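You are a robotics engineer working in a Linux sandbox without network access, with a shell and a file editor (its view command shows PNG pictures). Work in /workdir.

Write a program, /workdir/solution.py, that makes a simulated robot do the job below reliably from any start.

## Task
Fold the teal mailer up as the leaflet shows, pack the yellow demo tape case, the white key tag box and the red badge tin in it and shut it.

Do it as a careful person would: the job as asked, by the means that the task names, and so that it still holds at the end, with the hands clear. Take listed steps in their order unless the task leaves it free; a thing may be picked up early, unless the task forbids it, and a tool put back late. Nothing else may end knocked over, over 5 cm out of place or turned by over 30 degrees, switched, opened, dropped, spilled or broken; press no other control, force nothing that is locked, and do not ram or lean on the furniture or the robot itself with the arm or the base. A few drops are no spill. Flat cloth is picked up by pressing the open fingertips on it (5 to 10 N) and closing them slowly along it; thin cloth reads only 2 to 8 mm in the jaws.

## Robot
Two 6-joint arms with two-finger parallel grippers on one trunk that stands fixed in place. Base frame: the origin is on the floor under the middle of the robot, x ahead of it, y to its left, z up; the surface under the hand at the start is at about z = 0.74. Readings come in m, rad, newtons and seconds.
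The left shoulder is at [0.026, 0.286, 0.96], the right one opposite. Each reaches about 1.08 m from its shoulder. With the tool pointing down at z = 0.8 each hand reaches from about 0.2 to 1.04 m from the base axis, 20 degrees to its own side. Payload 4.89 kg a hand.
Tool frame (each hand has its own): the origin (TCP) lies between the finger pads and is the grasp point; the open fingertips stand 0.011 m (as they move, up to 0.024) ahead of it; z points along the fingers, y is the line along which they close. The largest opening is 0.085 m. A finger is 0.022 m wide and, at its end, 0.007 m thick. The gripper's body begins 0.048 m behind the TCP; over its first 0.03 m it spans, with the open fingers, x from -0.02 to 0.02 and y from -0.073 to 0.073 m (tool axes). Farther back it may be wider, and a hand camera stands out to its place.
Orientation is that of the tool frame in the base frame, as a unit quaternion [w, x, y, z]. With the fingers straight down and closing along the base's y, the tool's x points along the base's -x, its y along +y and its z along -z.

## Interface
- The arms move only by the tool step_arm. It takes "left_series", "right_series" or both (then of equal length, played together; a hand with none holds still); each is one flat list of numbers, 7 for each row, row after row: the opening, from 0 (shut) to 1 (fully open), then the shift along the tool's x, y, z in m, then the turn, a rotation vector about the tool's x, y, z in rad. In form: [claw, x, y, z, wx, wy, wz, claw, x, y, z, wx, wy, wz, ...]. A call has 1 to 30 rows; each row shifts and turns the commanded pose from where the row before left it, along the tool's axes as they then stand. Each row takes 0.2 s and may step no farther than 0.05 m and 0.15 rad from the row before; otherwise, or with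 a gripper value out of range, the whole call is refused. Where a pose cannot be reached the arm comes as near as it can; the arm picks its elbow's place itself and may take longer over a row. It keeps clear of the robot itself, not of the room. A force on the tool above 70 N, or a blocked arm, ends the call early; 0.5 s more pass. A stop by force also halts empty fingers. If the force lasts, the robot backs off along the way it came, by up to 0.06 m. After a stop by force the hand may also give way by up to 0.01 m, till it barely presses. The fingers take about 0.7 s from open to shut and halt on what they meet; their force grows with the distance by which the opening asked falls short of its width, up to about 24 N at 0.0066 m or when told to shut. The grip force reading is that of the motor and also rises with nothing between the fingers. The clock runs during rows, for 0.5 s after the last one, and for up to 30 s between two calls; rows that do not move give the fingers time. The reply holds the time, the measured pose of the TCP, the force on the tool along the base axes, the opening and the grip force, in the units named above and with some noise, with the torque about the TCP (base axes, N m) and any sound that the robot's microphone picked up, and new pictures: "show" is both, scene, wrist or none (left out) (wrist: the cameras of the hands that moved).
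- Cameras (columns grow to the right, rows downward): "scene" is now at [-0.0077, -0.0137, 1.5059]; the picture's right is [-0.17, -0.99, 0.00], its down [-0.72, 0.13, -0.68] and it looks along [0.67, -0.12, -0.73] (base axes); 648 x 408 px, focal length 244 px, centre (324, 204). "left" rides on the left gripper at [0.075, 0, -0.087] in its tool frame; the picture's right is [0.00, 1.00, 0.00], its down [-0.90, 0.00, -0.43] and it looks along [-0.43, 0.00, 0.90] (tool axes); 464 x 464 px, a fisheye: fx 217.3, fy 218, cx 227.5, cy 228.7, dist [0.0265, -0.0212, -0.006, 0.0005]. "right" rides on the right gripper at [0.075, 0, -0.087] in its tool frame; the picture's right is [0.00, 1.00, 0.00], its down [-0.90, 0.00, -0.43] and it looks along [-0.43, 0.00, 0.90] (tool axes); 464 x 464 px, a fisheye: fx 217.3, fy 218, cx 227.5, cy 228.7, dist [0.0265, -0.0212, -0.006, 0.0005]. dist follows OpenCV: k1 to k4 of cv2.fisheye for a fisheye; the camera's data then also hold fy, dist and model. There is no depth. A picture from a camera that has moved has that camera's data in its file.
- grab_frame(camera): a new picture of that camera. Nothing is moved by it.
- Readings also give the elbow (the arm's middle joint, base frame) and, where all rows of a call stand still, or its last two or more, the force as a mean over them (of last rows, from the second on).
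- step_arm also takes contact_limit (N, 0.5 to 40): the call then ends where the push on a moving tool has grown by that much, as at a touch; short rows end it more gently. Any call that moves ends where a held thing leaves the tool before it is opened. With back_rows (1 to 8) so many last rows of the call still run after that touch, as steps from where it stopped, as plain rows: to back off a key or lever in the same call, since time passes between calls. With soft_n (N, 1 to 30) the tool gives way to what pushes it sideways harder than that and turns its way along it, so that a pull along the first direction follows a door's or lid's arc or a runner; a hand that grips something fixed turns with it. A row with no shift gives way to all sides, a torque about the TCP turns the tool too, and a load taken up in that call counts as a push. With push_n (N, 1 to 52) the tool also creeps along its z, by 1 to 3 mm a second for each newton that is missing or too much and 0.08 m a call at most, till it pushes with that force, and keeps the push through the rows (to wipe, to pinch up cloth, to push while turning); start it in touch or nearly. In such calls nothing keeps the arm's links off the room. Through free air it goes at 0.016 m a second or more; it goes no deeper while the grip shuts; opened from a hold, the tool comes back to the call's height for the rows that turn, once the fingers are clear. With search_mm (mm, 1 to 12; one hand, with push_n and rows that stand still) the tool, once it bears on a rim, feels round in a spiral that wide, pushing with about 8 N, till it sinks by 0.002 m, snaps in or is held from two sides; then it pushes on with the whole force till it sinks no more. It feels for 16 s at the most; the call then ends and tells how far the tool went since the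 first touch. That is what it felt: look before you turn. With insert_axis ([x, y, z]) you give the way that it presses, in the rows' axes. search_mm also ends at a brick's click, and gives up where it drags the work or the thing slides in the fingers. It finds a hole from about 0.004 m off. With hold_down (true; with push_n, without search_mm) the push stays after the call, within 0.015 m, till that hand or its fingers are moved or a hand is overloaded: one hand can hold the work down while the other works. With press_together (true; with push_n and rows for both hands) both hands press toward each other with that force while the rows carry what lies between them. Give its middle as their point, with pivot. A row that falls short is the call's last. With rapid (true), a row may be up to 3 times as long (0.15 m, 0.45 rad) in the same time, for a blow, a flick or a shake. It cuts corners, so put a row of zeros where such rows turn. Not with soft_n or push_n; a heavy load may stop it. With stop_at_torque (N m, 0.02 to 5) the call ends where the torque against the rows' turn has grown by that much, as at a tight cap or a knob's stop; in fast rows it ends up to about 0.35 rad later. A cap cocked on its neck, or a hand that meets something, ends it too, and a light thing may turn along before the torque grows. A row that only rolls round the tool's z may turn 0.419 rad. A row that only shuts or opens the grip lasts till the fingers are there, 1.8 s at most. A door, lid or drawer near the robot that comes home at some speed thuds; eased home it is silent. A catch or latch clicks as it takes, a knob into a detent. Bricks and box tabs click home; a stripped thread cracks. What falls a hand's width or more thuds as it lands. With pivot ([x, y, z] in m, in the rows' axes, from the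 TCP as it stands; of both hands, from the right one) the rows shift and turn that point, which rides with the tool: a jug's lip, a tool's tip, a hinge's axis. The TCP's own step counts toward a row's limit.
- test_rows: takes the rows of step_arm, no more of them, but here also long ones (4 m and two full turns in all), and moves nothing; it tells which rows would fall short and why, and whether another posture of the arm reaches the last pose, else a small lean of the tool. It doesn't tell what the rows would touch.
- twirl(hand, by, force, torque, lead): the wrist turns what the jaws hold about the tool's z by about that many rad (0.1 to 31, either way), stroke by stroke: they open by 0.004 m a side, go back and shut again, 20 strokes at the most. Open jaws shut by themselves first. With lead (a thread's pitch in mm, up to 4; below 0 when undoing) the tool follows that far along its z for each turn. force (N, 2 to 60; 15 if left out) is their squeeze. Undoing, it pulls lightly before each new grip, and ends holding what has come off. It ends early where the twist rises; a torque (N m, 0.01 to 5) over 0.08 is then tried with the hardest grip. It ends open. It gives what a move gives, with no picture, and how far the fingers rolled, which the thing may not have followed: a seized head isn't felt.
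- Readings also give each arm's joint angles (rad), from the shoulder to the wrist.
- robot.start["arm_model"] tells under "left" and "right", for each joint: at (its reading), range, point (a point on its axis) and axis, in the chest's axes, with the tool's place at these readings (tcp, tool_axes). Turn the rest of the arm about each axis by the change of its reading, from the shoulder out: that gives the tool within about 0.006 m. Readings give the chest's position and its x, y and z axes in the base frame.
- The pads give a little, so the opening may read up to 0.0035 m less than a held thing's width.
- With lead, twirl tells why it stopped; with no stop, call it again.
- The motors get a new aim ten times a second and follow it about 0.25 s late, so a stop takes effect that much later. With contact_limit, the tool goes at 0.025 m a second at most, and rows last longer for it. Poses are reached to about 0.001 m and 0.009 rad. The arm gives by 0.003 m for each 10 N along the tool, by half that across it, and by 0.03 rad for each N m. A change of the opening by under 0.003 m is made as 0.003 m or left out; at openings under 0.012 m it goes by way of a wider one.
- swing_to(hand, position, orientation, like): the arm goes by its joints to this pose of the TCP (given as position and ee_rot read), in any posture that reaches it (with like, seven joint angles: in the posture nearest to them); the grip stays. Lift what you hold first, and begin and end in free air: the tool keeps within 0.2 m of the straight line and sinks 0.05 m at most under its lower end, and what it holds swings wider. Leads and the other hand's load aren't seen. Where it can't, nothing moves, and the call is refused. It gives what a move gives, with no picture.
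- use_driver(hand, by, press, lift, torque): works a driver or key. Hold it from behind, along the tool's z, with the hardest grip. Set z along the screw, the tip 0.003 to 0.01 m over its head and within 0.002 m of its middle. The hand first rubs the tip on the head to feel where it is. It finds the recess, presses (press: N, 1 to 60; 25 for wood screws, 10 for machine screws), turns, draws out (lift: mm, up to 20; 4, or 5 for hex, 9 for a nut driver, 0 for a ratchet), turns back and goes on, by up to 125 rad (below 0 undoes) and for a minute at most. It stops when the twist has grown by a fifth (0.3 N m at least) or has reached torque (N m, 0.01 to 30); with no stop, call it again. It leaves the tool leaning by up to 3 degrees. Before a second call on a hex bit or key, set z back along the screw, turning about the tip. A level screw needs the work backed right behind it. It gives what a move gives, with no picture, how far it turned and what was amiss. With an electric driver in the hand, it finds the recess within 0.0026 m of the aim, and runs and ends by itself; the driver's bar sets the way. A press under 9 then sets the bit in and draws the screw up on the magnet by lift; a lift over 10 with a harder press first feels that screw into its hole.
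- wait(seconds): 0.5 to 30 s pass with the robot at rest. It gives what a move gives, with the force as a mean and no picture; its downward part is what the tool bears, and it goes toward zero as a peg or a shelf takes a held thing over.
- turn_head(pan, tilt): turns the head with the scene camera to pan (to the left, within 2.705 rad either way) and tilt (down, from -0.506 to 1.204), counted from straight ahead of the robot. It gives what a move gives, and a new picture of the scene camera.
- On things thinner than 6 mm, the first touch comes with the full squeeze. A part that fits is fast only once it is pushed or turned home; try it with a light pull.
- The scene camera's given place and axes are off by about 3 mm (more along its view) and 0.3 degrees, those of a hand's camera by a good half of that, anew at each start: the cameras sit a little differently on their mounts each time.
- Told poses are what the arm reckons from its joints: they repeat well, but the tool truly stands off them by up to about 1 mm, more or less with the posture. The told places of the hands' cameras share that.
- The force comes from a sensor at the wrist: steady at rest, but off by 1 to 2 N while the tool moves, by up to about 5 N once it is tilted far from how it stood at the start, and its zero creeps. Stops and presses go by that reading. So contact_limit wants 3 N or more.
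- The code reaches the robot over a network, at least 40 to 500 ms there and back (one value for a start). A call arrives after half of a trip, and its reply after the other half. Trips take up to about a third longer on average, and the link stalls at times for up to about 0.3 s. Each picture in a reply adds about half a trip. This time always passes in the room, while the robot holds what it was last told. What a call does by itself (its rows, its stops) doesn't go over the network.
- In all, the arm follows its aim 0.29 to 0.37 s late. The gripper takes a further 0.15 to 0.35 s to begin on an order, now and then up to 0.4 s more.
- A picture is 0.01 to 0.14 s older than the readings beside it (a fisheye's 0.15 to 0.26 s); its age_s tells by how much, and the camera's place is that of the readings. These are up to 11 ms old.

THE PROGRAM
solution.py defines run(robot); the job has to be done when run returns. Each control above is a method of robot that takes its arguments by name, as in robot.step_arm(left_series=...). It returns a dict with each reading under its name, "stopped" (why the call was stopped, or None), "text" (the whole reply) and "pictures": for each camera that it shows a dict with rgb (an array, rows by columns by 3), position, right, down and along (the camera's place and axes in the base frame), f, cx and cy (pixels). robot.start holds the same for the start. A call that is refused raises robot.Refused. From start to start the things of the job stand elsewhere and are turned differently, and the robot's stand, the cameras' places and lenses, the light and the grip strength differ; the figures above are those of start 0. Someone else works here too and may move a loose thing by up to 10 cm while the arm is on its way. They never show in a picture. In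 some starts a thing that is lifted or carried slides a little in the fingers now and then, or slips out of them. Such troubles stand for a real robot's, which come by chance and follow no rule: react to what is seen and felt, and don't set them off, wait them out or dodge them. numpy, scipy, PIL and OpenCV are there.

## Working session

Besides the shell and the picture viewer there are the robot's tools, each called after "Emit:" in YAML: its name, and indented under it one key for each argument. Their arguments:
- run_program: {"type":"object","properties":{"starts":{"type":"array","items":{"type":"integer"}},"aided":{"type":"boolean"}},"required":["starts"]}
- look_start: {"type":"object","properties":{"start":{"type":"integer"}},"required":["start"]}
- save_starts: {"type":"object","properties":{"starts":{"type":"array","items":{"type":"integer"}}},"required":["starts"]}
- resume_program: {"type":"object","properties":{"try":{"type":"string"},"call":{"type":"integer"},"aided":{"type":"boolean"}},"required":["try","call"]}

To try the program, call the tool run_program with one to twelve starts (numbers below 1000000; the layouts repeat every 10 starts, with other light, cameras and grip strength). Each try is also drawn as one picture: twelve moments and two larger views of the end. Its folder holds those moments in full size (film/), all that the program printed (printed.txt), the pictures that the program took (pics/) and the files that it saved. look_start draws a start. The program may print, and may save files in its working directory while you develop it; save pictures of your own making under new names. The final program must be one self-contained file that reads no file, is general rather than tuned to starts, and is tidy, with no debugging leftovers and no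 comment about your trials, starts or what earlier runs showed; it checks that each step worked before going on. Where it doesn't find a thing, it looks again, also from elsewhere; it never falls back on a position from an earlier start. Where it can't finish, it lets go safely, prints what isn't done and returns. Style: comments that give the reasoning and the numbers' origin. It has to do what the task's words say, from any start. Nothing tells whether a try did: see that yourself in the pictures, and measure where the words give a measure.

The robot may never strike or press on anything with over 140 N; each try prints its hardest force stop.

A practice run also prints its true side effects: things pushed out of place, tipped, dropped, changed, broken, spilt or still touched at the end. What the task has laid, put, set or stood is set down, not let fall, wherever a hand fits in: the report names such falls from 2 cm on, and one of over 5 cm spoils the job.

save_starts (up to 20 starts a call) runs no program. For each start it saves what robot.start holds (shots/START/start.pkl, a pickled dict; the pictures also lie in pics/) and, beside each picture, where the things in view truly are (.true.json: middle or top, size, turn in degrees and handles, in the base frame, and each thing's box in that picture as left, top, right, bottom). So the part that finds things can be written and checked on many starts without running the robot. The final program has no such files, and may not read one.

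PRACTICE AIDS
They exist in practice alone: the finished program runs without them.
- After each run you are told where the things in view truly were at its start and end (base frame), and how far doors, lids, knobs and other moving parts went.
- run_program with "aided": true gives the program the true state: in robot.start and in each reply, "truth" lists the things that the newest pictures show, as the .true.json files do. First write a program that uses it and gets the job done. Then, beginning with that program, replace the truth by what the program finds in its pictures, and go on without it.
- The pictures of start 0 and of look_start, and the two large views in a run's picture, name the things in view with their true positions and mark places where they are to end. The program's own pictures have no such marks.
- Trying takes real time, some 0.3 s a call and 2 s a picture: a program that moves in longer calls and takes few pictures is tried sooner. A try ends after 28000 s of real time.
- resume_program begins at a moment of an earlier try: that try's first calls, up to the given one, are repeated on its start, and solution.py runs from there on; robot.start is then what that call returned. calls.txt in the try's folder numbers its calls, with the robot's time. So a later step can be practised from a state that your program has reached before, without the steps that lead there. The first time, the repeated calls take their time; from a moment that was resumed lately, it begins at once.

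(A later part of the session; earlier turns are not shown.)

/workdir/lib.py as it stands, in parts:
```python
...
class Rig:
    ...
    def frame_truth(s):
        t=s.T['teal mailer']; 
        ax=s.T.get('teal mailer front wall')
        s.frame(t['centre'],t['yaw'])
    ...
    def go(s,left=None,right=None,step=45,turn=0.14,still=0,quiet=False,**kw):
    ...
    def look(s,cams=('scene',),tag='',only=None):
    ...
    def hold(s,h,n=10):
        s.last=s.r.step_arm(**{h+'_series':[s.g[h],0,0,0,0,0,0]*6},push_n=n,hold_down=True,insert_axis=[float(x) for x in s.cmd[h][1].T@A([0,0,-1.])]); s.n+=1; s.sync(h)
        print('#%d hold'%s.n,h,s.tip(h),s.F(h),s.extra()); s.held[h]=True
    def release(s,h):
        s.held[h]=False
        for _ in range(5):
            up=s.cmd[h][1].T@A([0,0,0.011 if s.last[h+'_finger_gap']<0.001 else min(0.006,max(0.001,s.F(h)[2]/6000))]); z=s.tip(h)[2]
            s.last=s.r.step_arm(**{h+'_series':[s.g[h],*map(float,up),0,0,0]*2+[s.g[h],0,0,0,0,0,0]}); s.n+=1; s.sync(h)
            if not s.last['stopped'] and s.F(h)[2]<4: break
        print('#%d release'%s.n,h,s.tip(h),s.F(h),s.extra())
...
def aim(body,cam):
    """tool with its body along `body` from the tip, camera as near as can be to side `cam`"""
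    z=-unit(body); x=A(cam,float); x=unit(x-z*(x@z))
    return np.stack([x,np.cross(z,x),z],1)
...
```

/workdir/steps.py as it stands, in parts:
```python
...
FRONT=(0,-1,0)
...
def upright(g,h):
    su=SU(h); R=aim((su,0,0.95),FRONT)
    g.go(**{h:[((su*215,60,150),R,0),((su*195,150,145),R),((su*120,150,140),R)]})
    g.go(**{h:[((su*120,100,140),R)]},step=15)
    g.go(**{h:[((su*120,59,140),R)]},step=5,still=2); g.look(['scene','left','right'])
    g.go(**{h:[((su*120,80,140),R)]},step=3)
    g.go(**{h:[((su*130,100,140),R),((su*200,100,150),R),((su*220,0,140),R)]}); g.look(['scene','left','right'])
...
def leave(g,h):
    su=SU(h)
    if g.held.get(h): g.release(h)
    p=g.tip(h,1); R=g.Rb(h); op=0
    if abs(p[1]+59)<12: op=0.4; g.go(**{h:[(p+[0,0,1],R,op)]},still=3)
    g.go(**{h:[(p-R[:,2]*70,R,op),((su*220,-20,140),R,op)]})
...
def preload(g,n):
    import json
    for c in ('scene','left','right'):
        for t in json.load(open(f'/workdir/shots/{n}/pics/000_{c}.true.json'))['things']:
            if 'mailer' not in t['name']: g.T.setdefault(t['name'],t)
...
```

View /workdir/runs/033_start8/film.png

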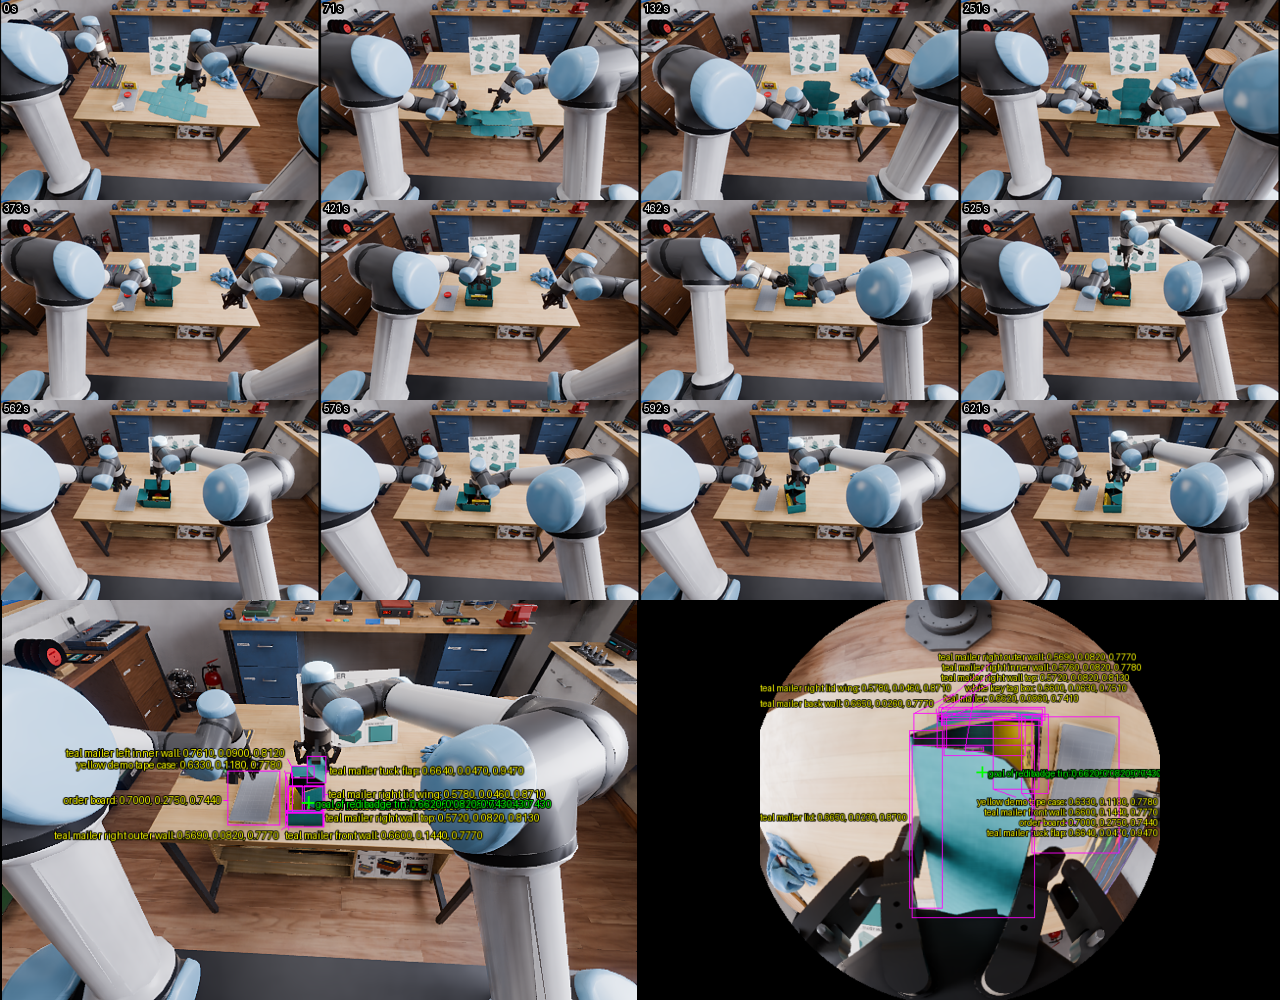

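```bash
cd /workdir && for s in 0 4 8; do echo == $s; cut -c1-150 runs/033_start$s/log.txt | sed 's/stops so far.*//' | grep -v drift | awk '/Bwall|click|hold/' | sed 's/, [LR]top -1//g; s/, box.*//; s/; stopped.*//' | head -48 | cut -c1-110; done
```

```text
== 0
#16 hold left [ 9.8 -4.4  8.6] [-9.  -4.5 31.6] 
   #19  Bwall 114, Fwall -2, lid 7, flap 2
#25 hold left [-190.1   -2.3    5.5] [-4.5 -8.8 38.8] 
   #28  Bwall 144, Fwall -2, LBear -14, Lin 1, lid 1, RBear -14
   #30  Bwall 150, Fwall -2, LBear -35, Lin 1, lid 1, RBear -35
   #33  Bwall 88, LBear -16, Lin 1, RBear -16
#39 hold right [60.   1.   3.9] [-1.9 -4.5 29.6] 
   #42  Bwall 88, Fwall 99, lid 1, RBear -16
#48 hold right [190.2  -3.4   3.7] [-4.  -5.4 37.8] 
   #49  Bwall 87, Fwall 50, RBear -16, Rin 1
   #52  Bwall 87, Fwall 144, LBear -16, LFear -13, lid 1, RBear -16, RFear -13, Rin 1
   #54  Bwall 87, Fwall 148, LBear -16, LFear -26, lid 1, RBear -16, RFear -26, Rin 1
   #65  Bwall 86, Fwall 90, LBear -16, LFear -11, lid 1, RFear -11, Rin 1
   #72  Bwall 81, Fwall 90, LBear -16, LFear -11, lid 1, RBear -16, RFear 86, Rin 1
   #79  Bwall 81, Fwall 90, LBear -16, LFear -11, lid 1, RBear 86, RFear 86, Rin 1
   #87  Bwall 80, Fwall 89, LFear -11, Lin 1, lid 1, RBear 86, RFear 86
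   #94  Bwall 80, Fwall 90, LBear -16, LFear 87, Lin 1, RBear 86, RFear 86
   #101  Bwall 80, Fwall 90, LBear 86, LFear 87, Lin 1, RBear 86, RFear 86
   #106  Bwall 80, Fwall 89, LFear 87, Lin 1, lid 1, RBear 86, RFear 86
   #112  Bwall 92, Fwall 90, LBear 86, LFear 87, Lwing 4, lid 2, RBear 86, RFear 86, flap 1
   #117  Bwall 86, Fwall 90, LBear 86, LFear 87, Lin 1, Lwing 2, lid 1, RBear 86, RFear 86
   #124  Bwall 85, Lin 34, Lout 90, Ltop 93
   #126  Bwall 85, Lin 63, Lout 90, Ltop 95
#129 l [-90.1  -0.3  19.4] F [ 1.8 -0.4 -0.2] gap 9.1 heard: click, click
   #130  Bwall 87, Lin 100, Lout 90, Ltop 80
   #132  Bwall 88, Lin 99, Lout 90, Ltop 80
#136 hold left [-87.3   0.3  73.4] [-1.3 -4.5 19.6] 
   #137  Bwall 88, Lin 91, Lout 90, Ltop 88
   #148  Bwall 88, Fwall 90, LBear 90, LFear 90, Lin 91, Lwing 1, Lout 90, Ltop 88, RBear 86, RFear 86, Rin 1
   #155  Bwall 88, Rin 25, Rout 90, Rtop 100
   #157  Bwall 88, Rin 59, Rout 90, Rtop 100
   #160  Bwall 88, Rin 110, Rout 90, Rtop 70
   #162  Bwall 88, Rin 101, Rout 90, Rtop 78
#165 r [88.  -0.3 75.1] F [ 0.1 -0.1  0.2] heard: click, click 
#166 hold right [87.8 -0.1 73.4] [ 0.2 -5.4 20.1] 
   #167  Bwall 89, Rin 89, Rout 90, Rtop 92
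   #170  Bwall 89, Rin 89, Rout 90, Rtop 91
== 4
#22 hold left [ 9.9 -4.4  8.5] [-3.2 -4.8 31.3] 
   #25  Bwall 114, Fwall -2, lid 7, flap 2
#31 hold left [-190.1   -3.1    5.5] [-1.7 -8.6 38.1] 
   #34  Bwall 144, Fwall -2, LBear -15, Lin 1, lid 1, RBear -15
   #36  Bwall 149, Fwall -2, LBear -30, Lin 1, lid 1, RBear -30
   #39  Bwall 88, LBear -14, Lin 1, RBear -14
#45 hold right [58.5  1.5  4.1] [-3.7 -5.8 29. ] 
   #48  Bwall 87, Fwall 100, lid 1, RBear -14
#54 hold right [190.2  -3.4   3.9] [-5.6 -7.9 37.5] 
   #55  Bwall 87, Fwall 52, RBear -14, Rin 1
   #58  Bwall 87, Fwall 143, LBear -14, LFear -11, lid 1, RBear -14, RFear -11, Rin 1
   #60  Bwall 87, Fwall 145, LBear -14, LFear -20, lid 1, RBear -14, RFear -20, Rin 1
   #71  Bwall 84, Fwall 90, LBear -14, LFear -8, lid 1, RFear -8
   #78  Bwall 81, Fwall 90, LBear -14, LFear -8, lid 1, RBear -14, RFear 86
   #85  Bwall 80, Fwall 90, LBear -14, LFear -8, lid 1, RBear 88, RFear 86
   #93  Bwall 79, Fwall 90, LFear -8, lid 1, RBear 88, RFear 86
   #100  Bwall 79, Fwall 90, LBear -14, LFear 88, RBear 88, RFear 86
   #107  Bwall 81, Fwall 90, LBear 86, LFear 88, Lwing 1, RBear 88, RFear 86
   #112  Bwall 81, Fwall 90, LFear 88, Lwing 1, lid 1, RBear 88, RFear 86
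   #118  Bwall 92, Fwall 90, LBear 86, LFear 88, Lwing 3, lid 2, RBear 88, RFear 86, flap 1
   #123  Bwall 86, Fwall 90, LBear 86, LFear 88, Lwing 2, lid 1, RBear 88, RFear 86
   #130  Bwall 84, Lin 35, Lout 90, Ltop 91
   #132  Bwall 85, Lin 63, Lout 90, Ltop 95
#135 l [-90.1   0.2  19.1] F [-1.3  0.3  1.6] gap 9.2 heard: click, click
   #136  Bwall 87, Lin 100, Lout 90, Ltop 80
   #138  Bwall 88, Lin 99, Lout 90, Ltop 80
#142 hold left [-87.    0.5  73.1] [-0.8 -3.1 18.9] 
   #143  Bwall 88, Lin 90, Lout 90, Ltop 89
   #154  Bwall 88, Fwall 90, LBear 90, LFear 90, Lin 90, Lwing 1, Lout 90, Ltop 89, RBear 88, RFear 86
   #161  Bwall 88, Rin 26, Rout 90, Rtop 100
   #163  Bwall 88, Rin 59, Rout 90, Rtop 100
   #166  Bwall 88, Rin 108, Rout 90, Rtop 72
   #168  Bwall 88, Rin 101, Rout 90, Rtop 79
#171 r [86.7  0.9 75.3] F [-0.3 -0.5  0.7] heard: click, click 
#172 hold right [86.5  1.1 73.1] [-2.6 -5.7 20. ] 
   #173  Bwall 89, Rin 86, Rout 90, Rtop 95
   #176  Bwall 89, Rin 86, Rout 90, Rtop 94
== 8
#16 hold left [10.2 -3.7  8.1] [-4.8 -1.2 32.2] 
   #19  Bwall 114, Fwall -2, lid 7, flap 2
#25 hold left [-190.7   -1.7    5.3] [-0.4 -8.1 38.1] 
   #28  Bwall 144, Fwall -2, LBear -13, Lin 1, lid 1, RBear -13
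   #30  Bwall 149, Fwall -2, LBear -32, Lin 1, lid 1, RBear -32
   #33  Bwall 88, LBear -14, Lin 1, RBear -14
#39 hold right [58.   1.6  3.6] [ 1.3 -4.5 30.6] 
   #42  Bwall 87, Fwall 100, lid 1, RBear -14
#48 hold right [189.8  -2.4   3.4] [-1.7 -5.7 36.3] 
   #49  Bwall 87, Fwall 51, RBear -14, Rin 1
   #52  Bwall 87, Fwall 145, LBear -14, LFear -15, lid 1, RBear -14, RFear -15, Rin 1
   #54  Bwall 87, Fwall 148, LBear -14, LFear -28, lid 1, RBear -14, RFear -28, Rin 1
   #65  Bwall 85, Fwall 89, LBear -14, LFear -13, lid 1, RFear -13, Rin 1
   #72  Bwall 81, Fwall 89, LFear -13, lid 1, RBear -14, RFear 87, Rin 1
   #79  Bwall 79, Fwall 89, LBear -14, LFear -13, RBear 87, RFear 87, Rin 1
   #87  Bwall 79, Fwall 89, LFear -13, Lin 1, lid 1, RBear 87, RFear 87
   #94  Bwall 79, Fwall 90, LBear -14, LFear 87, Lin 1, RBear 87, RFear 87
   #101  Bwall 81, Fwall 90, LBear 87, LFear 87, Lwing 1, RBear 87, RFear 87
   #106  Bwall 80, Fwall 90, LFear 87, Lwing 1, lid 1, RBear 87, RFear 87
   #112  Bwall 92, Fwall 90, LBear 87, LFear 87, Lwing 4, lid 2, RBear 87, RFear 87, flap 1
   #117  Bwall 86, Fwall 90, LBear 87, LFear 87, Lwing 2, lid 1, RBear 87, RFear 87
   #124  Bwall 84, Lin 38, Lout 90, Ltop 89
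   #126  Bwall 85, Lin 66, Lout 90, Ltop 92
   #129  Bwall 84, Lin 110, Lout 90, Ltop 70
   #131  Bwall 84, Lin 110, Lout 90, Ltop 69
#135 hold left [-87.1  -0.2  74.8] [-1.1 -2.7 20.7] 
   #136  Bwall 84, Lin 109, Lout 90, Ltop 70
   #147  Bwall 84, Fwall 90, LBear 90, LFear 90, Lin 109, Lwing 1, Lout 90, Ltop 69, RBear 86, RFear 87, Rin 1
   #154  Bwall 85, Rin 33, Rout 90, Rtop 93
   #156  Bwall 85, Rin 63, Rout 90, Rtop 96
   #159  Bwall 85, Rin 110, Rout 90, Rtop 70
   #161  Bwall 85, Rin 105, Rout 90, Rtop 74
#164 r [87.5  0.4 74.9] F [0.4 0.3 1.7] heard: click, click 
#165 hold right [87.2  0.7 73.7] [-1.1 -4.2 19.6] 
```

```bash
cd /workdir
sed -n '136,141p' runs/033_start8/calls.txt | cut -c1-150
cat > solution.py <<'E'
import sys; sys.path.insert(0,'/workdir')
from steps import *
def run(robot):
    g=Rig(robot); preload(g,8); g.look(['scene','left','right']); g.frame_truth()
    h='left'; su=-1; R=aim((0,0,1),FRONT); L=lambda: g.look([h,'scene'],only=['Lin','Ltop','Lout','Bwall'])
    upright(g,h)
    g.go(**{h:[((su*150,0,120),R,0),((su*88.5,0,88),R,0)]})
    g.go(**{h:[((su*88.5,0,70),R,0)]},step=2,contact_limit=4)
    g.hold(h,20); L(); g.hold(h,45); L(); g.release(h); L()
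E
```

```text
136 297.5 s step_arm
137 297.7 s grab_frame
138 298.9 s step_arm
139 300.4 s step_arm
140 302.9 s step_arm
141 304.8 s step_arm
```

Emit:
resume_program:
  try: "033_start8"
  call: 139
  aided: true

```text
start 8: the program ran to its end; ended at 326 s after 25 calls; force stops 0; side effects: tape mailer front is still touched; tape mailer left inner is still touched; picture: runs/034_start8/film.png
truly, at the start (base frame, m): teal mailer middle [0.663, -0.054, 0.741], turned -106.0 degrees; yellow demo tape case middle [0.79, 0.275, 0.783], turned -90.0 degrees; teal mailer inside top [0.667, -0.055, 0.743], turned -106.0 degrees; white key tag box middle [0.599, 0.318, 0.757], turned -57.0 degrees; red badge tin middle [0.71, 0.275, 0.758], turned -90.0 degrees; teal mailer right front ear middle [0.541, -0.139, 0.741], turned to -0.0 degrees (shut 90.0, open 0.0); yellow patch plug middle [0.812, 0.378, 0.754], turned -90.0 degrees; order board middle [0.7, 0.275, 0.744], turned -90.0 degrees; green patch plug middle [0.812, 0.418, 0.754], turned -90.0 degrees; red patch plug middle [0.812, 0.458, 0.754], turned -90.0 degrees; teal mailer right outer wall middle [0.627, -0.178, 0.741], turned to -0.0 degrees (shut 90.0, open 0.0); teal mailer front wall middle [0.573, -0.027, 0.741], turned to 0.0 degrees (shut 90.0, open 0.0); teal mailer right wall top middle [0.617, -0.215, 0.741], turned to 0.0 degrees (shut 90.0, open 0.0); blue patch plug middle [0.812, 0.498, 0.754], turned -90.0 degrees; teal mailer right inner wall middle [0.606, -0.252, 0.741], turned to 0.0 degrees (shut 90.0, open 0.0); orange patch plug middle [0.812, 0.538, 0.754], turned -90.0 degrees
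truly, at the end (base frame, m): teal mailer middle [0.52, -0.062, 0.742], turned -90.0 degrees; teal mailer inside top [0.524, -0.062, 0.743], turned -90.0 degrees; white key tag box middle [0.599, 0.318, 0.757], turned -57.0 degrees; red badge tin middle [0.71, 0.275, 0.758], turned -90.0 degrees; teal mailer left inner wall middle [0.52, 0.041, 0.811], turned to 70.9 degrees (shut 90.0, open 0.0); teal mailer front wall middle [0.461, -0.062, 0.777], turned to 89.6 degrees (shut 90.0, open 0.0); teal mailer left wall top middle [0.52, 0.076, 0.8], turned to 46.6 degrees (shut 90.0, open 0.0); teal mailer right front ear middle [0.487, -0.153, 0.776], turned to 86.6 degrees (shut 90.0, open 0.0); teal mailer left back ear middle [0.555, 0.029, 0.777], turned to 87.4 degrees (shut 90.0, open 0.0); teal mailer left front ear middle [0.487, 0.029, 0.776], turned to 87.3 degrees (shut 90.0, open 0.0); teal mailer left lid wing middle [0.585, 0.047, 0.87], turned to 1.5 degrees (shut 90.0, open 0.0); teal mailer left outer wall middle [0.52, 0.054, 0.769], turned to 50.8 degrees (shut 90.0, open 0.0); teal mailer right back ear middle [0.555, -0.153, 0.777], turned to 86.5 degrees (shut 90.0, open 0.0); teal mailer lid middle [0.586, -0.062, 0.87], turned to 1.2 degrees (shut 90.0, open 0.0); teal mailer back wall middle [0.581, -0.062, 0.777], turned to 86.3 degrees (shut 90.0, open 0.0); teal mailer right outer wall middle [0.52, -0.191, 0.742], turned to 0.5 degrees (shut 90.0, open 0.0)
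truly, parts that move: teal mailer right front ear turns from 90 (shut) to 0 (open) degrees: -0 at the start, -27.9 to 147.8 on the way, 86.6 at the end; teal mailer right outer wall turns from 90 (shut) to 0 (open) degrees: -0 at the start, -0 to 1 on the way, 0.5 at the end; teal mailer front wall turns from 90 (shut) to 0 (open) degrees: 0 at the start, -2.4 to 148.5 on the way, 89.6 at the end; teal mailer right wall top turns from 90 (shut) to 0 (open) degrees: 0 at the start, -1.1 to 0 on the way, -0.4 at the end; teal mailer right inner wall turns from 90 (shut) to 0 (open) degrees: 0 at the start, 0 to 1.2 on the way, 0.8 at the end; teal mailer right back ear turns from 90 (shut) to 0 (open) degrees: 0 at the start, -32.1 to 147.5 on the way, 86.5 at the end; teal mailer left back ear turns from 90 (shut) to 0 (open) degrees: 0 at the start, -32.1 to 148.6 on the way, 87.4 at the end; teal mailer left wall top turns from 90 (shut) to 0 (open) degrees: 0 at the start, -1 to 92.3 on the way, 46.6 at the end
```

```bash
cd /workdir && cut -c1-170 runs/034_start8/log.txt; sed -n '126,134p' runs/033_start8/calls.txt | tr '\n' ';'
```

```text
   #3  Fwall 90, LBear 90, LFear 90, Lin 109, Lwing 1, Lout 90, Ltop 69, RBear 86, RFear 87, box [520. -62. 742.] yaw -90.0 tilt 0
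#4 l [-119.6  150.1  140.5] F [-2.1  1.4 -0.6] 
#5 l [-119.4  100.5  140.3] F [-1.5  2.3 -1.5] 
#6 l [-119.    59.2  140.1] F [-2.2  2.7 -0.8] 
   #9  Bwall 92, Fwall 90, LBear 88, LFear 87, Lin 65, Lwing 2, Ltop 50, lid 3, RBear 86, RFear 87, box [-0. -1.  2.] yaw -90.0 tilt 0
#10 l [-119.4   79.9  140.3] F [-2.1  1.2 -2.1] 
#11 l [-219.7    0.2  141.1] F [-2.3  2.1 -1.7] 
   #14  Bwall 87, Fwall 90, LFear 87, Lin 65, Lwing 2, Ltop 50, lid 1, RBear 86, RFear 87, box [0. 0. 2.] yaw -90.0 tilt 0
#15 l [-87.6  -0.3  87.9] F [-0.3  0.7  0.3] 
#16 l [-87.4  -0.4  74.8] F [0.2 0.8 1.9] stopped in row 9 (left hand): the force on the tool changed by as much as was asked; the commanded pose now lies on the row's li
#17 hold left [-86.4  -0.3  73.5] [ 0.3 -3.8 21.3] 
   #19  Bwall 86, Lin 68, Lout 52, Ltop 50, box [0. 0. 1.] yaw -90.0 tilt 0
#20 hold left [-86.2  -0.1  73. ] [-0.6 -8.1 44.2] 
   #22  Bwall 86, Lin 75, Lout 52, Ltop 44, box [0. 0. 1.] yaw -90.0 tilt 0
#23 release left [-88.5  -0.2  75.3] [-0.6  0.6  0.3] 
   #25  Bwall 86, Lin 71, Lout 51, Ltop 46, box [0. 0. 2.] yaw -90.0 tilt 0
126 279.4 s step_arm;127 281.7 s step_arm;128 284.5 s step_arm;129 286.2 s step_arm;130 286.4 s grab_frame;131 288.8 s step_arm;132 288.9 s grab_frame;133 293.6 s step_arm;134 295.7 s step_arm;
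```

```bash
cd /workdir && cat > solution.py <<'E'
import sys; sys.path.insert(0,'/workdir')
from steps import *
def run(robot):
    g=Rig(robot); preload(g,8); g.look(['scene','left','right']); g.frame_truth()
    h='left'; su=-1; R=aim((0,0,1),FRONT); L=lambda: g.look([h,'scene'],only=['Lin','Ltop','Lout','Bwall'])
    g.go(**{h:[((su*88.5,0,88),R,0)]})
    g.go(**{h:[((su*88.5,0,70),R,0)]},step=2,contact_limit=4)
    for n in (20,30,40,50):
        g.hold(h,n); L()
    g.release(h); L()
E
```

```text
(no output)
```

Emit:
resume_program:
  try: "033_start8"
  call: 139
  aided: true

```text
start 8: the program ran to its end; ended at 316 s after 20 calls; force stops 0; side effects: tape mailer front is still touched; tape mailer left roll is still touched; picture: runs/035_start8/film.png
truly, at the start (base frame, m): teal mailer middle [0.663, -0.054, 0.741], turned -106.0 degrees; yellow demo tape case middle [0.79, 0.275, 0.783], turned -90.0 degrees; teal mailer inside top [0.667, -0.055, 0.743], turned -106.0 degrees; white key tag box middle [0.599, 0.318, 0.757], turned -57.0 degrees; red badge tin middle [0.71, 0.275, 0.758], turned -90.0 degrees; teal mailer right front ear middle [0.541, -0.139, 0.741], turned to -0.0 degrees (shut 90.0, open 0.0); yellow patch plug middle [0.812, 0.378, 0.754], turned -90.0 degrees; order board middle [0.7, 0.275, 0.744], turned -90.0 degrees; green patch plug middle [0.812, 0.418, 0.754], turned -90.0 degrees; red patch plug middle [0.812, 0.458, 0.754], turned -90.0 degrees; teal mailer right outer wall middle [0.627, -0.178, 0.741], turned to -0.0 degrees (shut 90.0, open 0.0); teal mailer front wall middle [0.573, -0.027, 0.741], turned to 0.0 degrees (shut 90.0, open 0.0); teal mailer right wall top middle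 [0.617, -0.215, 0.741], turned to 0.0 degrees (shut 90.0, open 0.0); blue patch plug middle [0.812, 0.498, 0.754], turned -90.0 degrees; teal mailer right inner wall middle [0.606, -0.252, 0.741], turned to 0.0 degrees (shut 90.0, open 0.0); orange patch plug middle [0.812, 0.538, 0.754], turned -90.0 degrees
truly, at the end (base frame, m): teal mailer middle [0.52, -0.062, 0.742], turned -90.0 degrees; teal mailer inside top [0.524, -0.062, 0.743], turned -90.0 degrees; white key tag box middle [0.599, 0.318, 0.757], turned -57.0 degrees; red badge tin middle [0.71, 0.275, 0.758], turned -90.0 degrees; teal mailer left wall top middle [0.52, 0.028, 0.814], turned to 69.6 degrees (shut 90.0, open 0.0); teal mailer front wall middle [0.461, -0.062, 0.777], turned to 89.5 degrees (shut 90.0, open 0.0); teal mailer left inner wall middle [0.52, 0.024, 0.78], turned to 108.9 degrees (shut 90.0, open 0.0); teal mailer left outer wall middle [0.52, 0.032, 0.777], turned to 89.9 degrees (shut 90.0, open 0.0); teal mailer right front ear middle [0.487, -0.153, 0.776], turned to 86.7 degrees (shut 90.0, open 0.0); teal mailer left front ear middle [0.487, 0.028, 0.776], turned to 89.6 degrees (shut 90.0, open 0.0); teal mailer left back ear middle [0.556, 0.028, 0.778], turned to 89.5 degrees (shut 90.0, open 0.0); teal mailer left lid wing middle [0.59, 0.047, 0.869], turned to 1.4 degrees (shut 90.0, open 0.0); teal mailer right back ear middle [0.556, -0.153, 0.778], turned to 86.5 degrees (shut 90.0, open 0.0); teal mailer lid middle [0.591, -0.062, 0.869], turned to 0.4 degrees (shut 90.0, open 0.0); teal mailer back wall middle [0.582, -0.062, 0.777], turned to 84.4 degrees (shut 90.0, open 0.0); teal mailer right outer wall middle [0.52, -0.191, 0.742], turned to 0.5 degrees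 (shut 90.0, open 0.0)
truly, parts that move: teal mailer right front ear turns from 90 (shut) to 0 (open) degrees: -0 at the start, -0 to 86.7 on the way, 86.7 at the end; teal mailer right outer wall turns from 90 (shut) to 0 (open) degrees: -0 at the start, -0 to 0.5 on the way, 0.5 at the end; teal mailer front wall turns from 90 (shut) to 0 (open) degrees: 0 at the start, 0 to 89.8 on the way, 89.5 at the end; teal mailer right wall top turns from 90 (shut) to 0 (open) degrees: 0 at the start, 0 to 0 on the way, 0 at the end; teal mailer right inner wall turns from 90 (shut) to 0 (open) degrees: 0 at the start, 0 to 0 on the way, 0 at the end; teal mailer left wall top turns from 90 (shut) to 0 (open) degrees: 69.3 at the start, 69.3 to 69.7 on the way, 69.6 at the end; teal mailer left inner wall turns from 90 (shut) to 0 (open) degrees: 109.4 at the start, 108.9 to 109.4 on the way, 108.9 at the end; teal mailer left outer wall turns from 90 (shut) to 0 (open) degrees: 89.9 at the start, 89.9 to 90.3 on the way, 89.9 at the end
```

```bash
cd /workdir && cut -c1-170 $(ls -d runs/* | tail -1)/log.txt
```

```text
   #3  Fwall 90, LBear 90, LFear 90, Lin 109, Lwing 1, Lout 90, Ltop 69, RBear 86, RFear 87, box [520. -62. 742.] yaw -90.0 tilt 0
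#4 l [-88.3  -0.5  88.3] F [-0.6 -0.2 -0.1] 
#5 l [-88.6  -0.1  75.6] F [-0.8  0.5  1.4] stopped in row 9 (left hand): the force on the tool changed by as much as was asked; the commanded pose now lies on the row's 
#6 hold left [-88.2  -0.1  74.7] [-1.2 -3.5 19.4] 
   #8  Bwall 84, Lin 109, Lout 90, Ltop 70, box [0. 0. 2.] yaw -90.0 tilt 0
#9 hold left [-87.7   0.   74.6] [-2.4 -6.3 31. ] 
   #11  Bwall 84, Lin 109, Lout 90, Ltop 70, box [0. 0. 2.] yaw -90.0 tilt 0
#12 hold left [-87.8   0.   74.4] [-3.3 -8.2 40. ] 
   #14  Bwall 84, Lin 109, Lout 90, Ltop 70, box [0. 0. 2.] yaw -90.0 tilt 0
#15 hold left [-87.6   0.2  74.3] [ -5.  -10.4  49.7] 
   #17  Bwall 84, Lin 109, Lout 90, Ltop 70, box [0. 0. 1.] yaw -90.0 tilt 0
#18 release left [-89.   -0.2  75.6] [-0.2  0.4  1. ] 
   #20  Bwall 84, Lin 109, Lout 90, Ltop 70, box [0. 0. 2.] yaw -90.0 tilt 0
```

```bash
cd /workdir && cat > solution.py <<'E'
import sys; sys.path.insert(0,'/workdir')
from steps import *
def run(robot):
    g=Rig(robot); preload(g,8); g.look(['scene','left','right']); g.frame_truth()
    h='left'; su=-1; R=aim((0,0,1),FRONT); L=lambda: g.look([h,'scene'],only=['Lin','Ltop','Lout','Bwall','Fwall'])
    g.go(**{h:[((su*88.5,10,88),R,0)]})
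    g.go(**{h:[((su*88.5,10,70),R,0)]},step=2,contact_limit=4)
    g.hold(h,12); L()
    leave(g,'right'); L()
    upright(g,'right'); L()
    g.hold(h,20); L()
    g.release(h); g.go(**{h:[((su*88.5,0,110),R,0)]}); L()
E
```

```text
(no output)
```

Emit:
resume_program:
  try: "033_start8"
  call: 139
  aided: true

```text
start 8: the program ran to its end; ended at 332 s after 32 calls; force stops 0; side effects: none; picture: runs/036_start8/film.png
truly, at the start (base frame, m): teal mailer middle [0.663, -0.054, 0.741], turned -106.0 degrees; yellow demo tape case middle [0.79, 0.275, 0.783], turned -90.0 degrees; teal mailer inside top [0.667, -0.055, 0.743], turned -106.0 degrees; white key tag box middle [0.599, 0.318, 0.757], turned -57.0 degrees; red badge tin middle [0.71, 0.275, 0.758], turned -90.0 degrees; teal mailer right front ear middle [0.541, -0.139, 0.741], turned to -0.0 degrees (shut 90.0, open 0.0); yellow patch plug middle [0.812, 0.378, 0.754], turned -90.0 degrees; order board middle [0.7, 0.275, 0.744], turned -90.0 degrees; green patch plug middle [0.812, 0.418, 0.754], turned -90.0 degrees; red patch plug middle [0.812, 0.458, 0.754], turned -90.0 degrees; teal mailer right outer wall middle [0.627, -0.178, 0.741], turned to -0.0 degrees (shut 90.0, open 0.0); teal mailer front wall middle [0.573, -0.027, 0.741], turned to 0.0 degrees (shut 90.0, open 0.0); teal mailer right wall top middle [0.617, -0.215, 0.741], turned to 0.0 degrees (shut 90.0, open 0.0); blue patch plug middle [0.812, 0.498, 0.754], turned -90.0 degrees; teal mailer right inner wall middle [0.606, -0.252, 0.741], turned to 0.0 degrees (shut 90.0, open 0.0); orange patch plug middle [0.812, 0.538, 0.754], turned -90.0 degrees
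truly, at the end (base frame, m): teal mailer middle [0.515, -0.061, 0.741], turned -94.0 degrees; yellow demo tape case middle [0.79, 0.275, 0.783], turned -90.0 degrees; teal mailer inside top [0.519, -0.062, 0.743], turned -94.0 degrees; white key tag box middle [0.599, 0.318, 0.757], turned -57.0 degrees; red badge tin middle [0.71, 0.275, 0.758], turned -90.0 degrees; teal mailer left wall top middle [0.521, 0.029, 0.814], turned to 69.6 degrees (shut 90.0, open 0.0); teal mailer left lid wing middle [0.585, 0.043, 0.87], turned to 1.3 degrees (shut 90.0, open 0.0); teal mailer left inner wall middle [0.521, 0.024, 0.78], turned to 108.6 degrees (shut 90.0, open 0.0); teal mailer left outer wall middle [0.521, 0.032, 0.777], turned to 89.9 degrees (shut 90.0, open 0.0); teal mailer left front ear middle [0.488, 0.031, 0.776], turned to 89.6 degrees (shut 90.0, open 0.0); teal mailer lid middle [0.578, -0.066, 0.87], turned to -0.1 degrees (shut 90.0, open 0.0); teal mailer right lid wing middle [0.57, -0.174, 0.87], turned to 1.4 degrees (shut 90.0, open 0.0); teal mailer tuck flap middle [0.58, -0.066, 0.959], turned to 1.1 degrees (shut 90.0, open 0.0); teal mailer front wall middle [0.455, -0.057, 0.777], turned to 88.7 degrees (shut 90.0, open 0.0); teal mailer back wall middle [0.575, -0.065, 0.777], turned to 88.2 degrees (shut 90.0, open 0.0); teal mailer right inner wall middle [0.501, -0.267, 0.742], turned to 0.7 degrees (shut 90.0, open 0.0)
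truly, parts that move: teal mailer right front ear turns from 90 (shut) to 0 (open) degrees: -0 at the start, -0 to 86.7 on the way, 86.7 at the end; teal mailer right outer wall turns from 90 (shut) to 0 (open) degrees: -0 at the start, -0 to 0.5 on the way, 0.5 at the end; teal mailer front wall turns from 90 (shut) to 0 (open) degrees: 0 at the start, 0 to 89.8 on the way, 88.7 at the end; teal mailer right wall top turns from 90 (shut) to 0 (open) degrees: 0 at the start, 0 to 0 on the way, 0 at the end; teal mailer right inner wall turns from 90 (shut) to 0 (open) degrees: 0 at the start, 0 to 0.7 on the way, 0.7 at the end; teal mailer left wall top turns from 90 (shut) to 0 (open) degrees: 69.3 at the start, 69.3 to 69.8 on the way, 69.6 at the end; teal mailer left inner wall turns from 90 (shut) to 0 (open) degrees: 109.4 at the start, 108.5 to 109.4 on the way, 108.6 at the end; teal mailer left outer wall turns from 90 (shut) to 0 (open) degrees: 89.9 at the start, 89.9 to 90.1 on the way, 89.9 at the end
```

```bash
cd /workdir && cut -c1-170 $(ls -d runs/* | tail -1)/log.txt
```

```text
   #3  Fwall 90, LBear 90, LFear 90, Lin 109, Lwing 1, Lout 90, Ltop 69, RBear 86, RFear 87, box [520. -62. 742.] yaw -90.0 tilt 0
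#4 l [-88.6   9.9  87.8] F [ 0.   0.4 -0.1] 
#5 l [-88.8  10.   75.6] F [-0.4 -0.2  1.9] stopped in row 9 (left hand): the force on the tool changed by as much as was asked; the commanded pose now lies on the row's 
#6 hold left [-88.2  10.   74.8] [-2.  -2.8 13.1] 
   #8  Bwall 84, Fwall 90, Lin 109, Lout 90, Ltop 70, box [0. 0. 2.] yaw -90.0 tilt 0
#9 r [ 33.1 -59.7  47.8] F [0.  0.1 0.2] gap 34.0 
#10 r [220.4 -20.1 140.8] F [ 0.5  0.5 -0.1] gap 34.0 
   #12  Bwall 84, Fwall 89, Lin 109, Lout 90, Ltop 70, box [0. 0. 1.] yaw -90.0 tilt 0
#13 r [120.9 150.3 139.9] F [ 0.2  1.1 -0.2] 
#14 r [119.9  99.9 140.4] F [ 0.7  1.2 -0.5] 
#15 r [119.9  58.8 140.2] F [ 0.9  2.8 -1.7] 
   #18  Bwall 88, Fwall 89, LBear 90, LFear 90, Lin 109, Lwing 1, Lout 90, Ltop 69, RBear 86, Rwing 7, box [-1. -5.  2.] yaw -94.0 tilt 0
#19 r [120.1  79.8 140.2] F [-0.3  0.8 -0.1] 
#20 r [220.3   0.6 140.4] F [-0.5  1.6 -0.5] 
   #23  Bwall 88, Fwall 89, LBear 90, LFear 90, Lin 109, Lwing 1, Lout 90, Ltop 70, Rin 1, Rwing 1, flap 1, box [-1. -5.  1.] yaw -94.0 tilt 0
   #25  Bwall 88, Fwall 89, Lin 109, Lout 90, Ltop 70, box [-1. -5.  1.] yaw -94.0 tilt 0
#26 hold left [-88.4  10.9  75. ] [-2.2 -1.9 19.5] 
   #28  Bwall 88, Fwall 89, Lin 108, Lout 90, Ltop 70, box [-1. -5.  1.] yaw -94.0 tilt 0
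#29 release left [-89.1  10.3  88.9] [-0.5  0.2 -0.4] 
#30 l [-88.7  -0.3 109.1] F [-0.4  0.1 -0.3] 
   #32  Bwall 88, Fwall 89, Lin 109, Lout 90, Ltop 70, box [-1. -5.  1.] yaw -94.0 tilt 0
```

```bash
cd /workdir && cat > solution.py <<'E'
import sys; sys.path.insert(0,'/workdir')
from steps import *
def run(robot):
    g=Rig(robot); preload(g,8); g.look(['scene','left','right']); g.frame_truth()
    g.g['left']=0; g.g['right']=0
    h='left'; su=-1; R=aim((0,0,1),FRONT); L=lambda: g.look([h,'scene'],only=['Lin','Ltop','Lout','Bwall','Fwall'])
    for w in (17,15,13):
        r=g.go(**{h:[((su*89.8,0,w),R,0)]},step=1,still=2); L()
    leave(g,'right'); L()
    upright(g,'right'); L()
    for w in (11,9):
        g.go(**{h:[((su*89.8,0,w),R,0)]},step=1,still=2); L()
    g.go(**{h:[((su*89.8,0,19),R,40/85)]},still=3); L()
E
```

```text
(no output)
```

Emit:
resume_program:
  try: "033_start8"
  call: 134
  aided: true

```text
start 8: the program ran to its end; ended at 327 s after 38 calls; force stops 0; side effects: none; picture: runs/037_start8/film.png
truly, at the start (base frame, m): teal mailer middle [0.663, -0.054, 0.741], turned -106.0 degrees; yellow demo tape case middle [0.79, 0.275, 0.783], turned -90.0 degrees; teal mailer inside top [0.667, -0.055, 0.743], turned -106.0 degrees; white key tag box middle [0.599, 0.318, 0.757], turned -57.0 degrees; red badge tin middle [0.71, 0.275, 0.758], turned -90.0 degrees; teal mailer right front ear middle [0.541, -0.139, 0.741], turned to -0.0 degrees (shut 90.0, open 0.0); yellow patch plug middle [0.812, 0.378, 0.754], turned -90.0 degrees; order board middle [0.7, 0.275, 0.744], turned -90.0 degrees; green patch plug middle [0.812, 0.418, 0.754], turned -90.0 degrees; red patch plug middle [0.812, 0.458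, 0.754], turned -90.0 degrees; teal mailer right outer wall middle [0.627, -0.178, 0.741], turned to -0.0 degrees (shut 90.0, open 0.0); teal mailer front wall middle [0.573, -0.027, 0.741], turned to 0.0 degrees (shut 90.0, open 0.0); teal mailer right wall top middle [0.617, -0.215, 0.741], turned to 0.0 degrees (shut 90.0, open 0.0); blue patch plug middle [0.812, 0.498, 0.754], turned -90.0 degrees; teal mailer right inner wall middle [0.606, -0.252, 0.741], turned to 0.0 degrees (shut 90.0, open 0.0); orange patch plug middle [0.812, 0.538, 0.754], turned -90.0 degrees
truly, at the end (base frame, m): teal mailer middle [0.519, -0.064, 0.741], turned -90.0 degrees; yellow demo tape case middle [0.79, 0.275, 0.783], turned -90.0 degrees; teal mailer inside top [0.523, -0.064, 0.743], turned -90.0 degrees; white key tag box middle [0.599, 0.318, 0.757], turned -57.0 degrees; red badge tin middle [0.71, 0.275, 0.758], turned -90.0 degrees; teal mailer left inner wall middle [0.52, 0.023, 0.78], turned to 107.6 degrees (shut 90.0, open 0.0); teal mailer left outer wall middle [0.52, 0.03, 0.777], turned to 89.9 degrees (shut 90.0, open 0.0); teal mailer left wall top middle [0.52, 0.026, 0.814], turned to 71.5 degrees (shut 90.0, open 0.0); teal mailer left front ear middle [0.487, 0.027, 0.776], turned to 89.6 degrees (shut 90.0, open 0.0); teal mailer left lid wing middle [0.579, 0.045, 0.87], turned to 0.2 degrees (shut 90.0, open 0.0); teal mailer front wall middle [0.461, -0.063, 0.777], turned to 90.1 degrees (shut 90.0, open 0.0); teal mailer back wall middle [0.579, -0.064, 0.777], turned to 89.4 degrees (shut 90.0, open 0.0); teal mailer lid middle [0.578, -0.064, 0.87], turned to 1.4 degrees (shut 90.0, open 0.0); teal mailer right lid wing middle [0.577, -0.172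, 0.87], turned to 1.5 degrees (shut 90.0, open 0.0); teal mailer right inner wall middle [0.519, -0.27, 0.742], turned to 0.7 degrees (shut 90.0, open 0.0); teal mailer right wall top middle [0.519, -0.231, 0.742], turned to -0.4 degrees (shut 90.0, open 0.0)
truly, parts that move: teal mailer right front ear turns from 90 (shut) to 0 (open) degrees: -0 at the start, -27.9 to 147.8 on the way, 86.7 at the end; teal mailer right outer wall turns from 90 (shut) to 0 (open) degrees: -0 at the start, -0 to 1 on the way, 0.2 at the end; teal mailer front wall turns from 90 (shut) to 0 (open) degrees: 0 at the start, -2.4 to 148.5 on the way, 90.1 at the end; teal mailer right wall top turns from 90 (shut) to 0 (open) degrees: 0 at the start, -1.1 to 0 on the way, -0.4 at the end; teal mailer right inner wall turns from 90 (shut) to 0 (open) degrees: 0 at the start, 0 to 1.2 on the way, 0.7 at the end; teal mailer right back ear turns from 90 (shut) to 0 (open) degrees: 0 at the start, -32.1 to 147.5 on the way, 86.5 at the end; teal mailer left back ear turns from 90 (shut) to 0 (open) degrees: 0 at the start, -32.1 to 148.6 on the way, 89.6 at the end; teal mailer left wall top turns from 90 (shut) to 0 (open) degrees: 0 at the start, -1 to 92.3 on the way, 71.5 at the end
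```

```bash
cd /workdir && cut -c1-170 $(ls -d runs/* | tail -1)/log.txt
```

```text
   #3  Bwall 84, Fwall 91, LBear 90, LFear 90, Lin 110, Lwing 1, Lout 90, Ltop 70, RBear 86, RFear 87, box [520. -62. 743.] yaw -90.0 tilt 1
#4 l [-89.7   0.3  17.1] F [-4.   0.5 -0.4] gap 9.2 
   #6  Bwall 84, Fwall 90, Lin 110, Lout 90, Ltop 70, box [ 1. -0.  2.] yaw -90.0 tilt 0
#7 l [-89.6   0.1  16.7] F [-2.7  1.9  2. ] gap 9.2 
   #9  Bwall 84, Fwall 90, Lin 110, Lout 90, Ltop 70, box [ 1. -1.  2.] yaw -90.0 tilt 0
#10 l [-89.3   0.4  16.7] F [-5.1 -0.9  6.9] gap 9.2 
   #12  Bwall 84, Fwall 90, Lin 110, Lout 90, Ltop 70, box [ 1. -1.  2.] yaw -90.0 tilt 0
#13 r [ 33.1 -59.7  48.2] F [0.  0.8 0.2] gap 34.0 
#14 r [219.7 -19.8 140.2] F [ 0.2  0.3 -0.7] gap 34.0 
   #16  Bwall 84, Fwall 90, Lin 110, Lout 90, Ltop 70, box [ 2. -0.  2.] yaw -90.0 tilt 0
#17 r [118.7 149.9 140.5] F [0.8 1.2 0.2] 
#18 r [119.7 100.3 140.9] F [ 0.4  1.5 -0.3] 
#19 r [119.3  58.7 140.5] F [ 1.8  3.7 -0.2] 
   #22  Bwall 89, Fwall 90, LBear 90, LFear 90, Lin 110, Lout 90, Ltop 70, lid 3, RBear 86, Rwing 9, flap 1, box [ 2. -1.  2.] yaw -91.0 tilt 0
#23 r [119.4  79.6 140.7] F [-0.  -0.1 -0.8] 
#24 r [219.4   0.3 139.8] F [-0.6  1.4 -1.1] 
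   #27  Bwall 89, Fwall 90, LBear 90, LFear 90, Lin 110, Lout 90, Ltop 70, lid 2, Rin 1, Rwing 2, box [ 2. -1.  2.] yaw -90.0 tilt 0
   #29  Bwall 89, Fwall 90, Lin 110, Lout 90, Ltop 70, box [ 2. -1.  2.] yaw -90.0 tilt 0
#30 l [-88.4   0.5  16.8] F [-3.2 -2.7 11.4] gap 9.2 
   #32  Bwall 89, Fwall 90, Lin 110, Lout 90, Ltop 70, box [ 2. -0.  1.] yaw -90.0 tilt 0
#33 l [-88.4   0.5  16.8] F [-1.3 -0.8 15.4] gap 9.2 
   #35  Bwall 89, Fwall 90, Lin 110, Lout 90, Ltop 70, box [ 2. -0.  1.] yaw -90.0 tilt 0
#36 l [-89.1  -0.2  19.8] F [-1.5  0.2  0.1] gap 40.3 
   #38  Bwall 89, Fwall 90, Lin 108, Lout 90, Ltop 72, box [ 2. -1.  1.] yaw -90.0 tilt 0
```

```bash
cd /workdir && tail -1 runs/037_start8/calls.txt && cat > solution.py <<'E'
import sys; sys.path.insert(0,'/workdir')
from steps import *
def run(robot):
    g=Rig(robot); preload(g,8); g.look(['scene','left','right']); g.frame_truth()
    h='left'; su=-1; R=aim((0,0,1),FRONT); L=lambda: g.look([h,'scene'],only=['Lin','Ltop','Lout','Bwall','Fwall'])
    g.go(**{h:[((su*89.8,0,92),R,40/85)]}); L()
    g.go(**{h:[((su*88.5,0,88),R,0)]},still=3)
    g.go(**{h:[((su*88.5,0,70),R,0)]},step=2,contact_limit=4)
    g.hold(h,20); L(); g.release(h); L()
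E
```

```text
172 327.1 s grab_frame
```

Emit:
resume_program:
  try: "037_start8"
  call: 172
  aided: true

```text
start 8: the program ran to its end; ended at 337 s after 14 calls; force stops 0; side effects: none; picture: runs/038_start8/film.png
truly, at the start (base frame, m): teal mailer middle [0.663, -0.054, 0.741], turned -106.0 degrees; yellow demo tape case middle [0.79, 0.275, 0.783], turned -90.0 degrees; teal mailer inside top [0.667, -0.055, 0.743], turned -106.0 degrees; white key tag box middle [0.599, 0.318, 0.757], turned -57.0 degrees; red badge tin middle [0.71, 0.275, 0.758], turned -90.0 degrees; teal mailer right front ear middle [0.541, -0.139, 0.741], turned to -0.0 degrees (shut 90.0, open 0.0); yellow patch plug middle [0.812, 0.378, 0.754], turned -90.0 degrees; order board middle [0.7, 0.275, 0.744], turned -90.0 degrees; green patch plug middle [0.812, 0.418, 0.754], turned -90.0 degrees; red patch plug middle [0.812, 0.458, 0.754], turned -90.0 degrees; teal mailer right outer wall middle [0.627, -0.178, 0.741], turned to -0.0 degrees (shut 90.0, open 0.0); teal mailer front wall middle [0.573, -0.027, 0.741], turned to 0.0 degrees (shut 90.0, open 0.0); teal mailer right wall top middle [0.617, -0.215, 0.741], turned to 0.0 degrees (shut 90.0, open 0.0); blue patch plug middle [0.812, 0.498, 0.754], turned -90.0 degrees; teal mailer right inner wall middle [0.606, -0.252, 0.741], turned to 0.0 degrees (shut 90.0, open 0.0); orange patch plug middle [0.812, 0.538, 0.754], turned -90.0 degrees
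truly, at the end (base frame, m): teal mailer middle [0.52, -0.064, 0.741], turned -90.0 degrees; teal mailer inside top [0.524, -0.064, 0.743], turned -90.0 degrees; white key tag box middle [0.599, 0.318, 0.757], turned -57.0 degrees; red badge tin middle [0.71, 0.275, 0.758], turned -90.0 degrees; teal mailer left wall top middle [0.52, 0.026, 0.813], turned to 85.8 degrees (shut 90.0, open 0.0); teal mailer left lid wing middle [0.579, 0.045, 0.87], turned to 0.2 degrees (shut 90.0, open 0.0); teal mailer left inner wall middle [0.52, 0.023, 0.778], turned to 93.6 degrees (shut 90.0, open 0.0); teal mailer left outer wall middle [0.52, 0.03, 0.777], turned to 89.6 degrees (shut 90.0, open 0.0); teal mailer lid middle [0.579, -0.064, 0.87], turned to 1.3 degrees (shut 90.0, open 0.0); teal mailer front wall middle [0.461, -0.063, 0.777], turned to 90.1 degrees (shut 90.0, open 0.0); teal mailer back wall middle [0.579, -0.064, 0.777], turned to 89.3 degrees (shut 90.0, open 0.0); teal mailer right lid wing middle [0.578, -0.172, 0.87], turned to 1.5 degrees (shut 90.0, open 0.0); teal mailer tuck flap middle [0.577, -0.064, 0.959], turned to 1.1 degrees (shut 90.0, open 0.0); teal mailer right inner wall middle [0.519, -0.27, 0.742], turned to 0.7 degrees (shut 90.0, open 0.0); teal mailer right wall top middle [0.519, -0.232, 0.742], turned to -0.4 degrees (shut 90.0, open 0.0); teal mailer right outer wall middle [0.519, -0.193, 0.742], turned to 0.0 degrees (shut 90.0, open 0.0)
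truly, parts that move: teal mailer right front ear turns from 90 (shut) to 0 (open) degrees: -0 at the start, -0 to 86.7 on the way, 86.6 at the end; teal mailer right outer wall turns from 90 (shut) to 0 (open) degrees: -0 at the start, -0 to 0.5 on the way, 0 at the end; teal mailer front wall turns from 90 (shut) to 0 (open) degrees: 0 at the start, 0 to 90.7 on the way, 90.1 at the end; teal mailer right wall top turns from 90 (shut) to 0 (open) degrees: 0 at the start, -0.5 to 0 on the way, -0.4 at the end; teal mailer right inner wall turns from 90 (shut) to 0 (open) degrees: 0 at the start, 0 to 0.7 on the way, 0.7 at the end; teal mailer left inner wall turns from 90 (shut) to 0 (open) degrees: 110.3 at the start, 93.6 to 110.3 on the way, 93.6 at the end; teal mailer left outer wall turns from 90 (shut) to 0 (open) degrees: 90.1 at the start, 89.6 to 90.3 on the way, 89.6 at the end; teal mailer left wall top turns from 90 (shut) to 0 (open) degrees: 69.8 at the start, 69.8 to 86.8 on the way, 85.8 at the end
```

```bash
cd /workdir && cut -c1-170 $(ls -d runs/* | tail -1)/log.txt
```

```text
   #3  Bwall 89, Fwall 90, LFear 90, Lin 108, Lout 90, Ltop 72, lid 1, RFear 87, Rin 1, Rwing 2, box [519. -64. 741.] yaw -90.0 tilt 0
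#4 l [-90.   -0.   91.5] F [-0.6  0.2 -0.1] gap 40.3 
   #6  Bwall 89, Fwall 90, Lin 108, Lout 90, Ltop 72, box [0. 0. 1.] yaw -90.0 tilt 0
#7 l [-88.7   0.1  88. ] F [-0.6  0.6 -0.1] 
#8 l [-88.9  -0.1  74.7] F [0.4 0.4 0.5] heard: click, click ; stopped in row 9 (left hand): the force on the tool changed by as much as was asked; the commanded pose now
#9 hold left [-87.2  -0.2  73.2] [-0.4 -3.3 19.9] 
   #11  Bwall 89, Fwall 90, Lin 94, Lout 90, Ltop 87, box [0. 0. 1.] yaw -90.0 tilt 0
#12 release left [-88.1  -0.1  86.7] [ 0.2 -0.2  0.2] 
   #14  Bwall 89, Fwall 90, Lin 94, Lout 90, Ltop 86, box [0. 1. 1.] yaw -90.0 tilt 0
```

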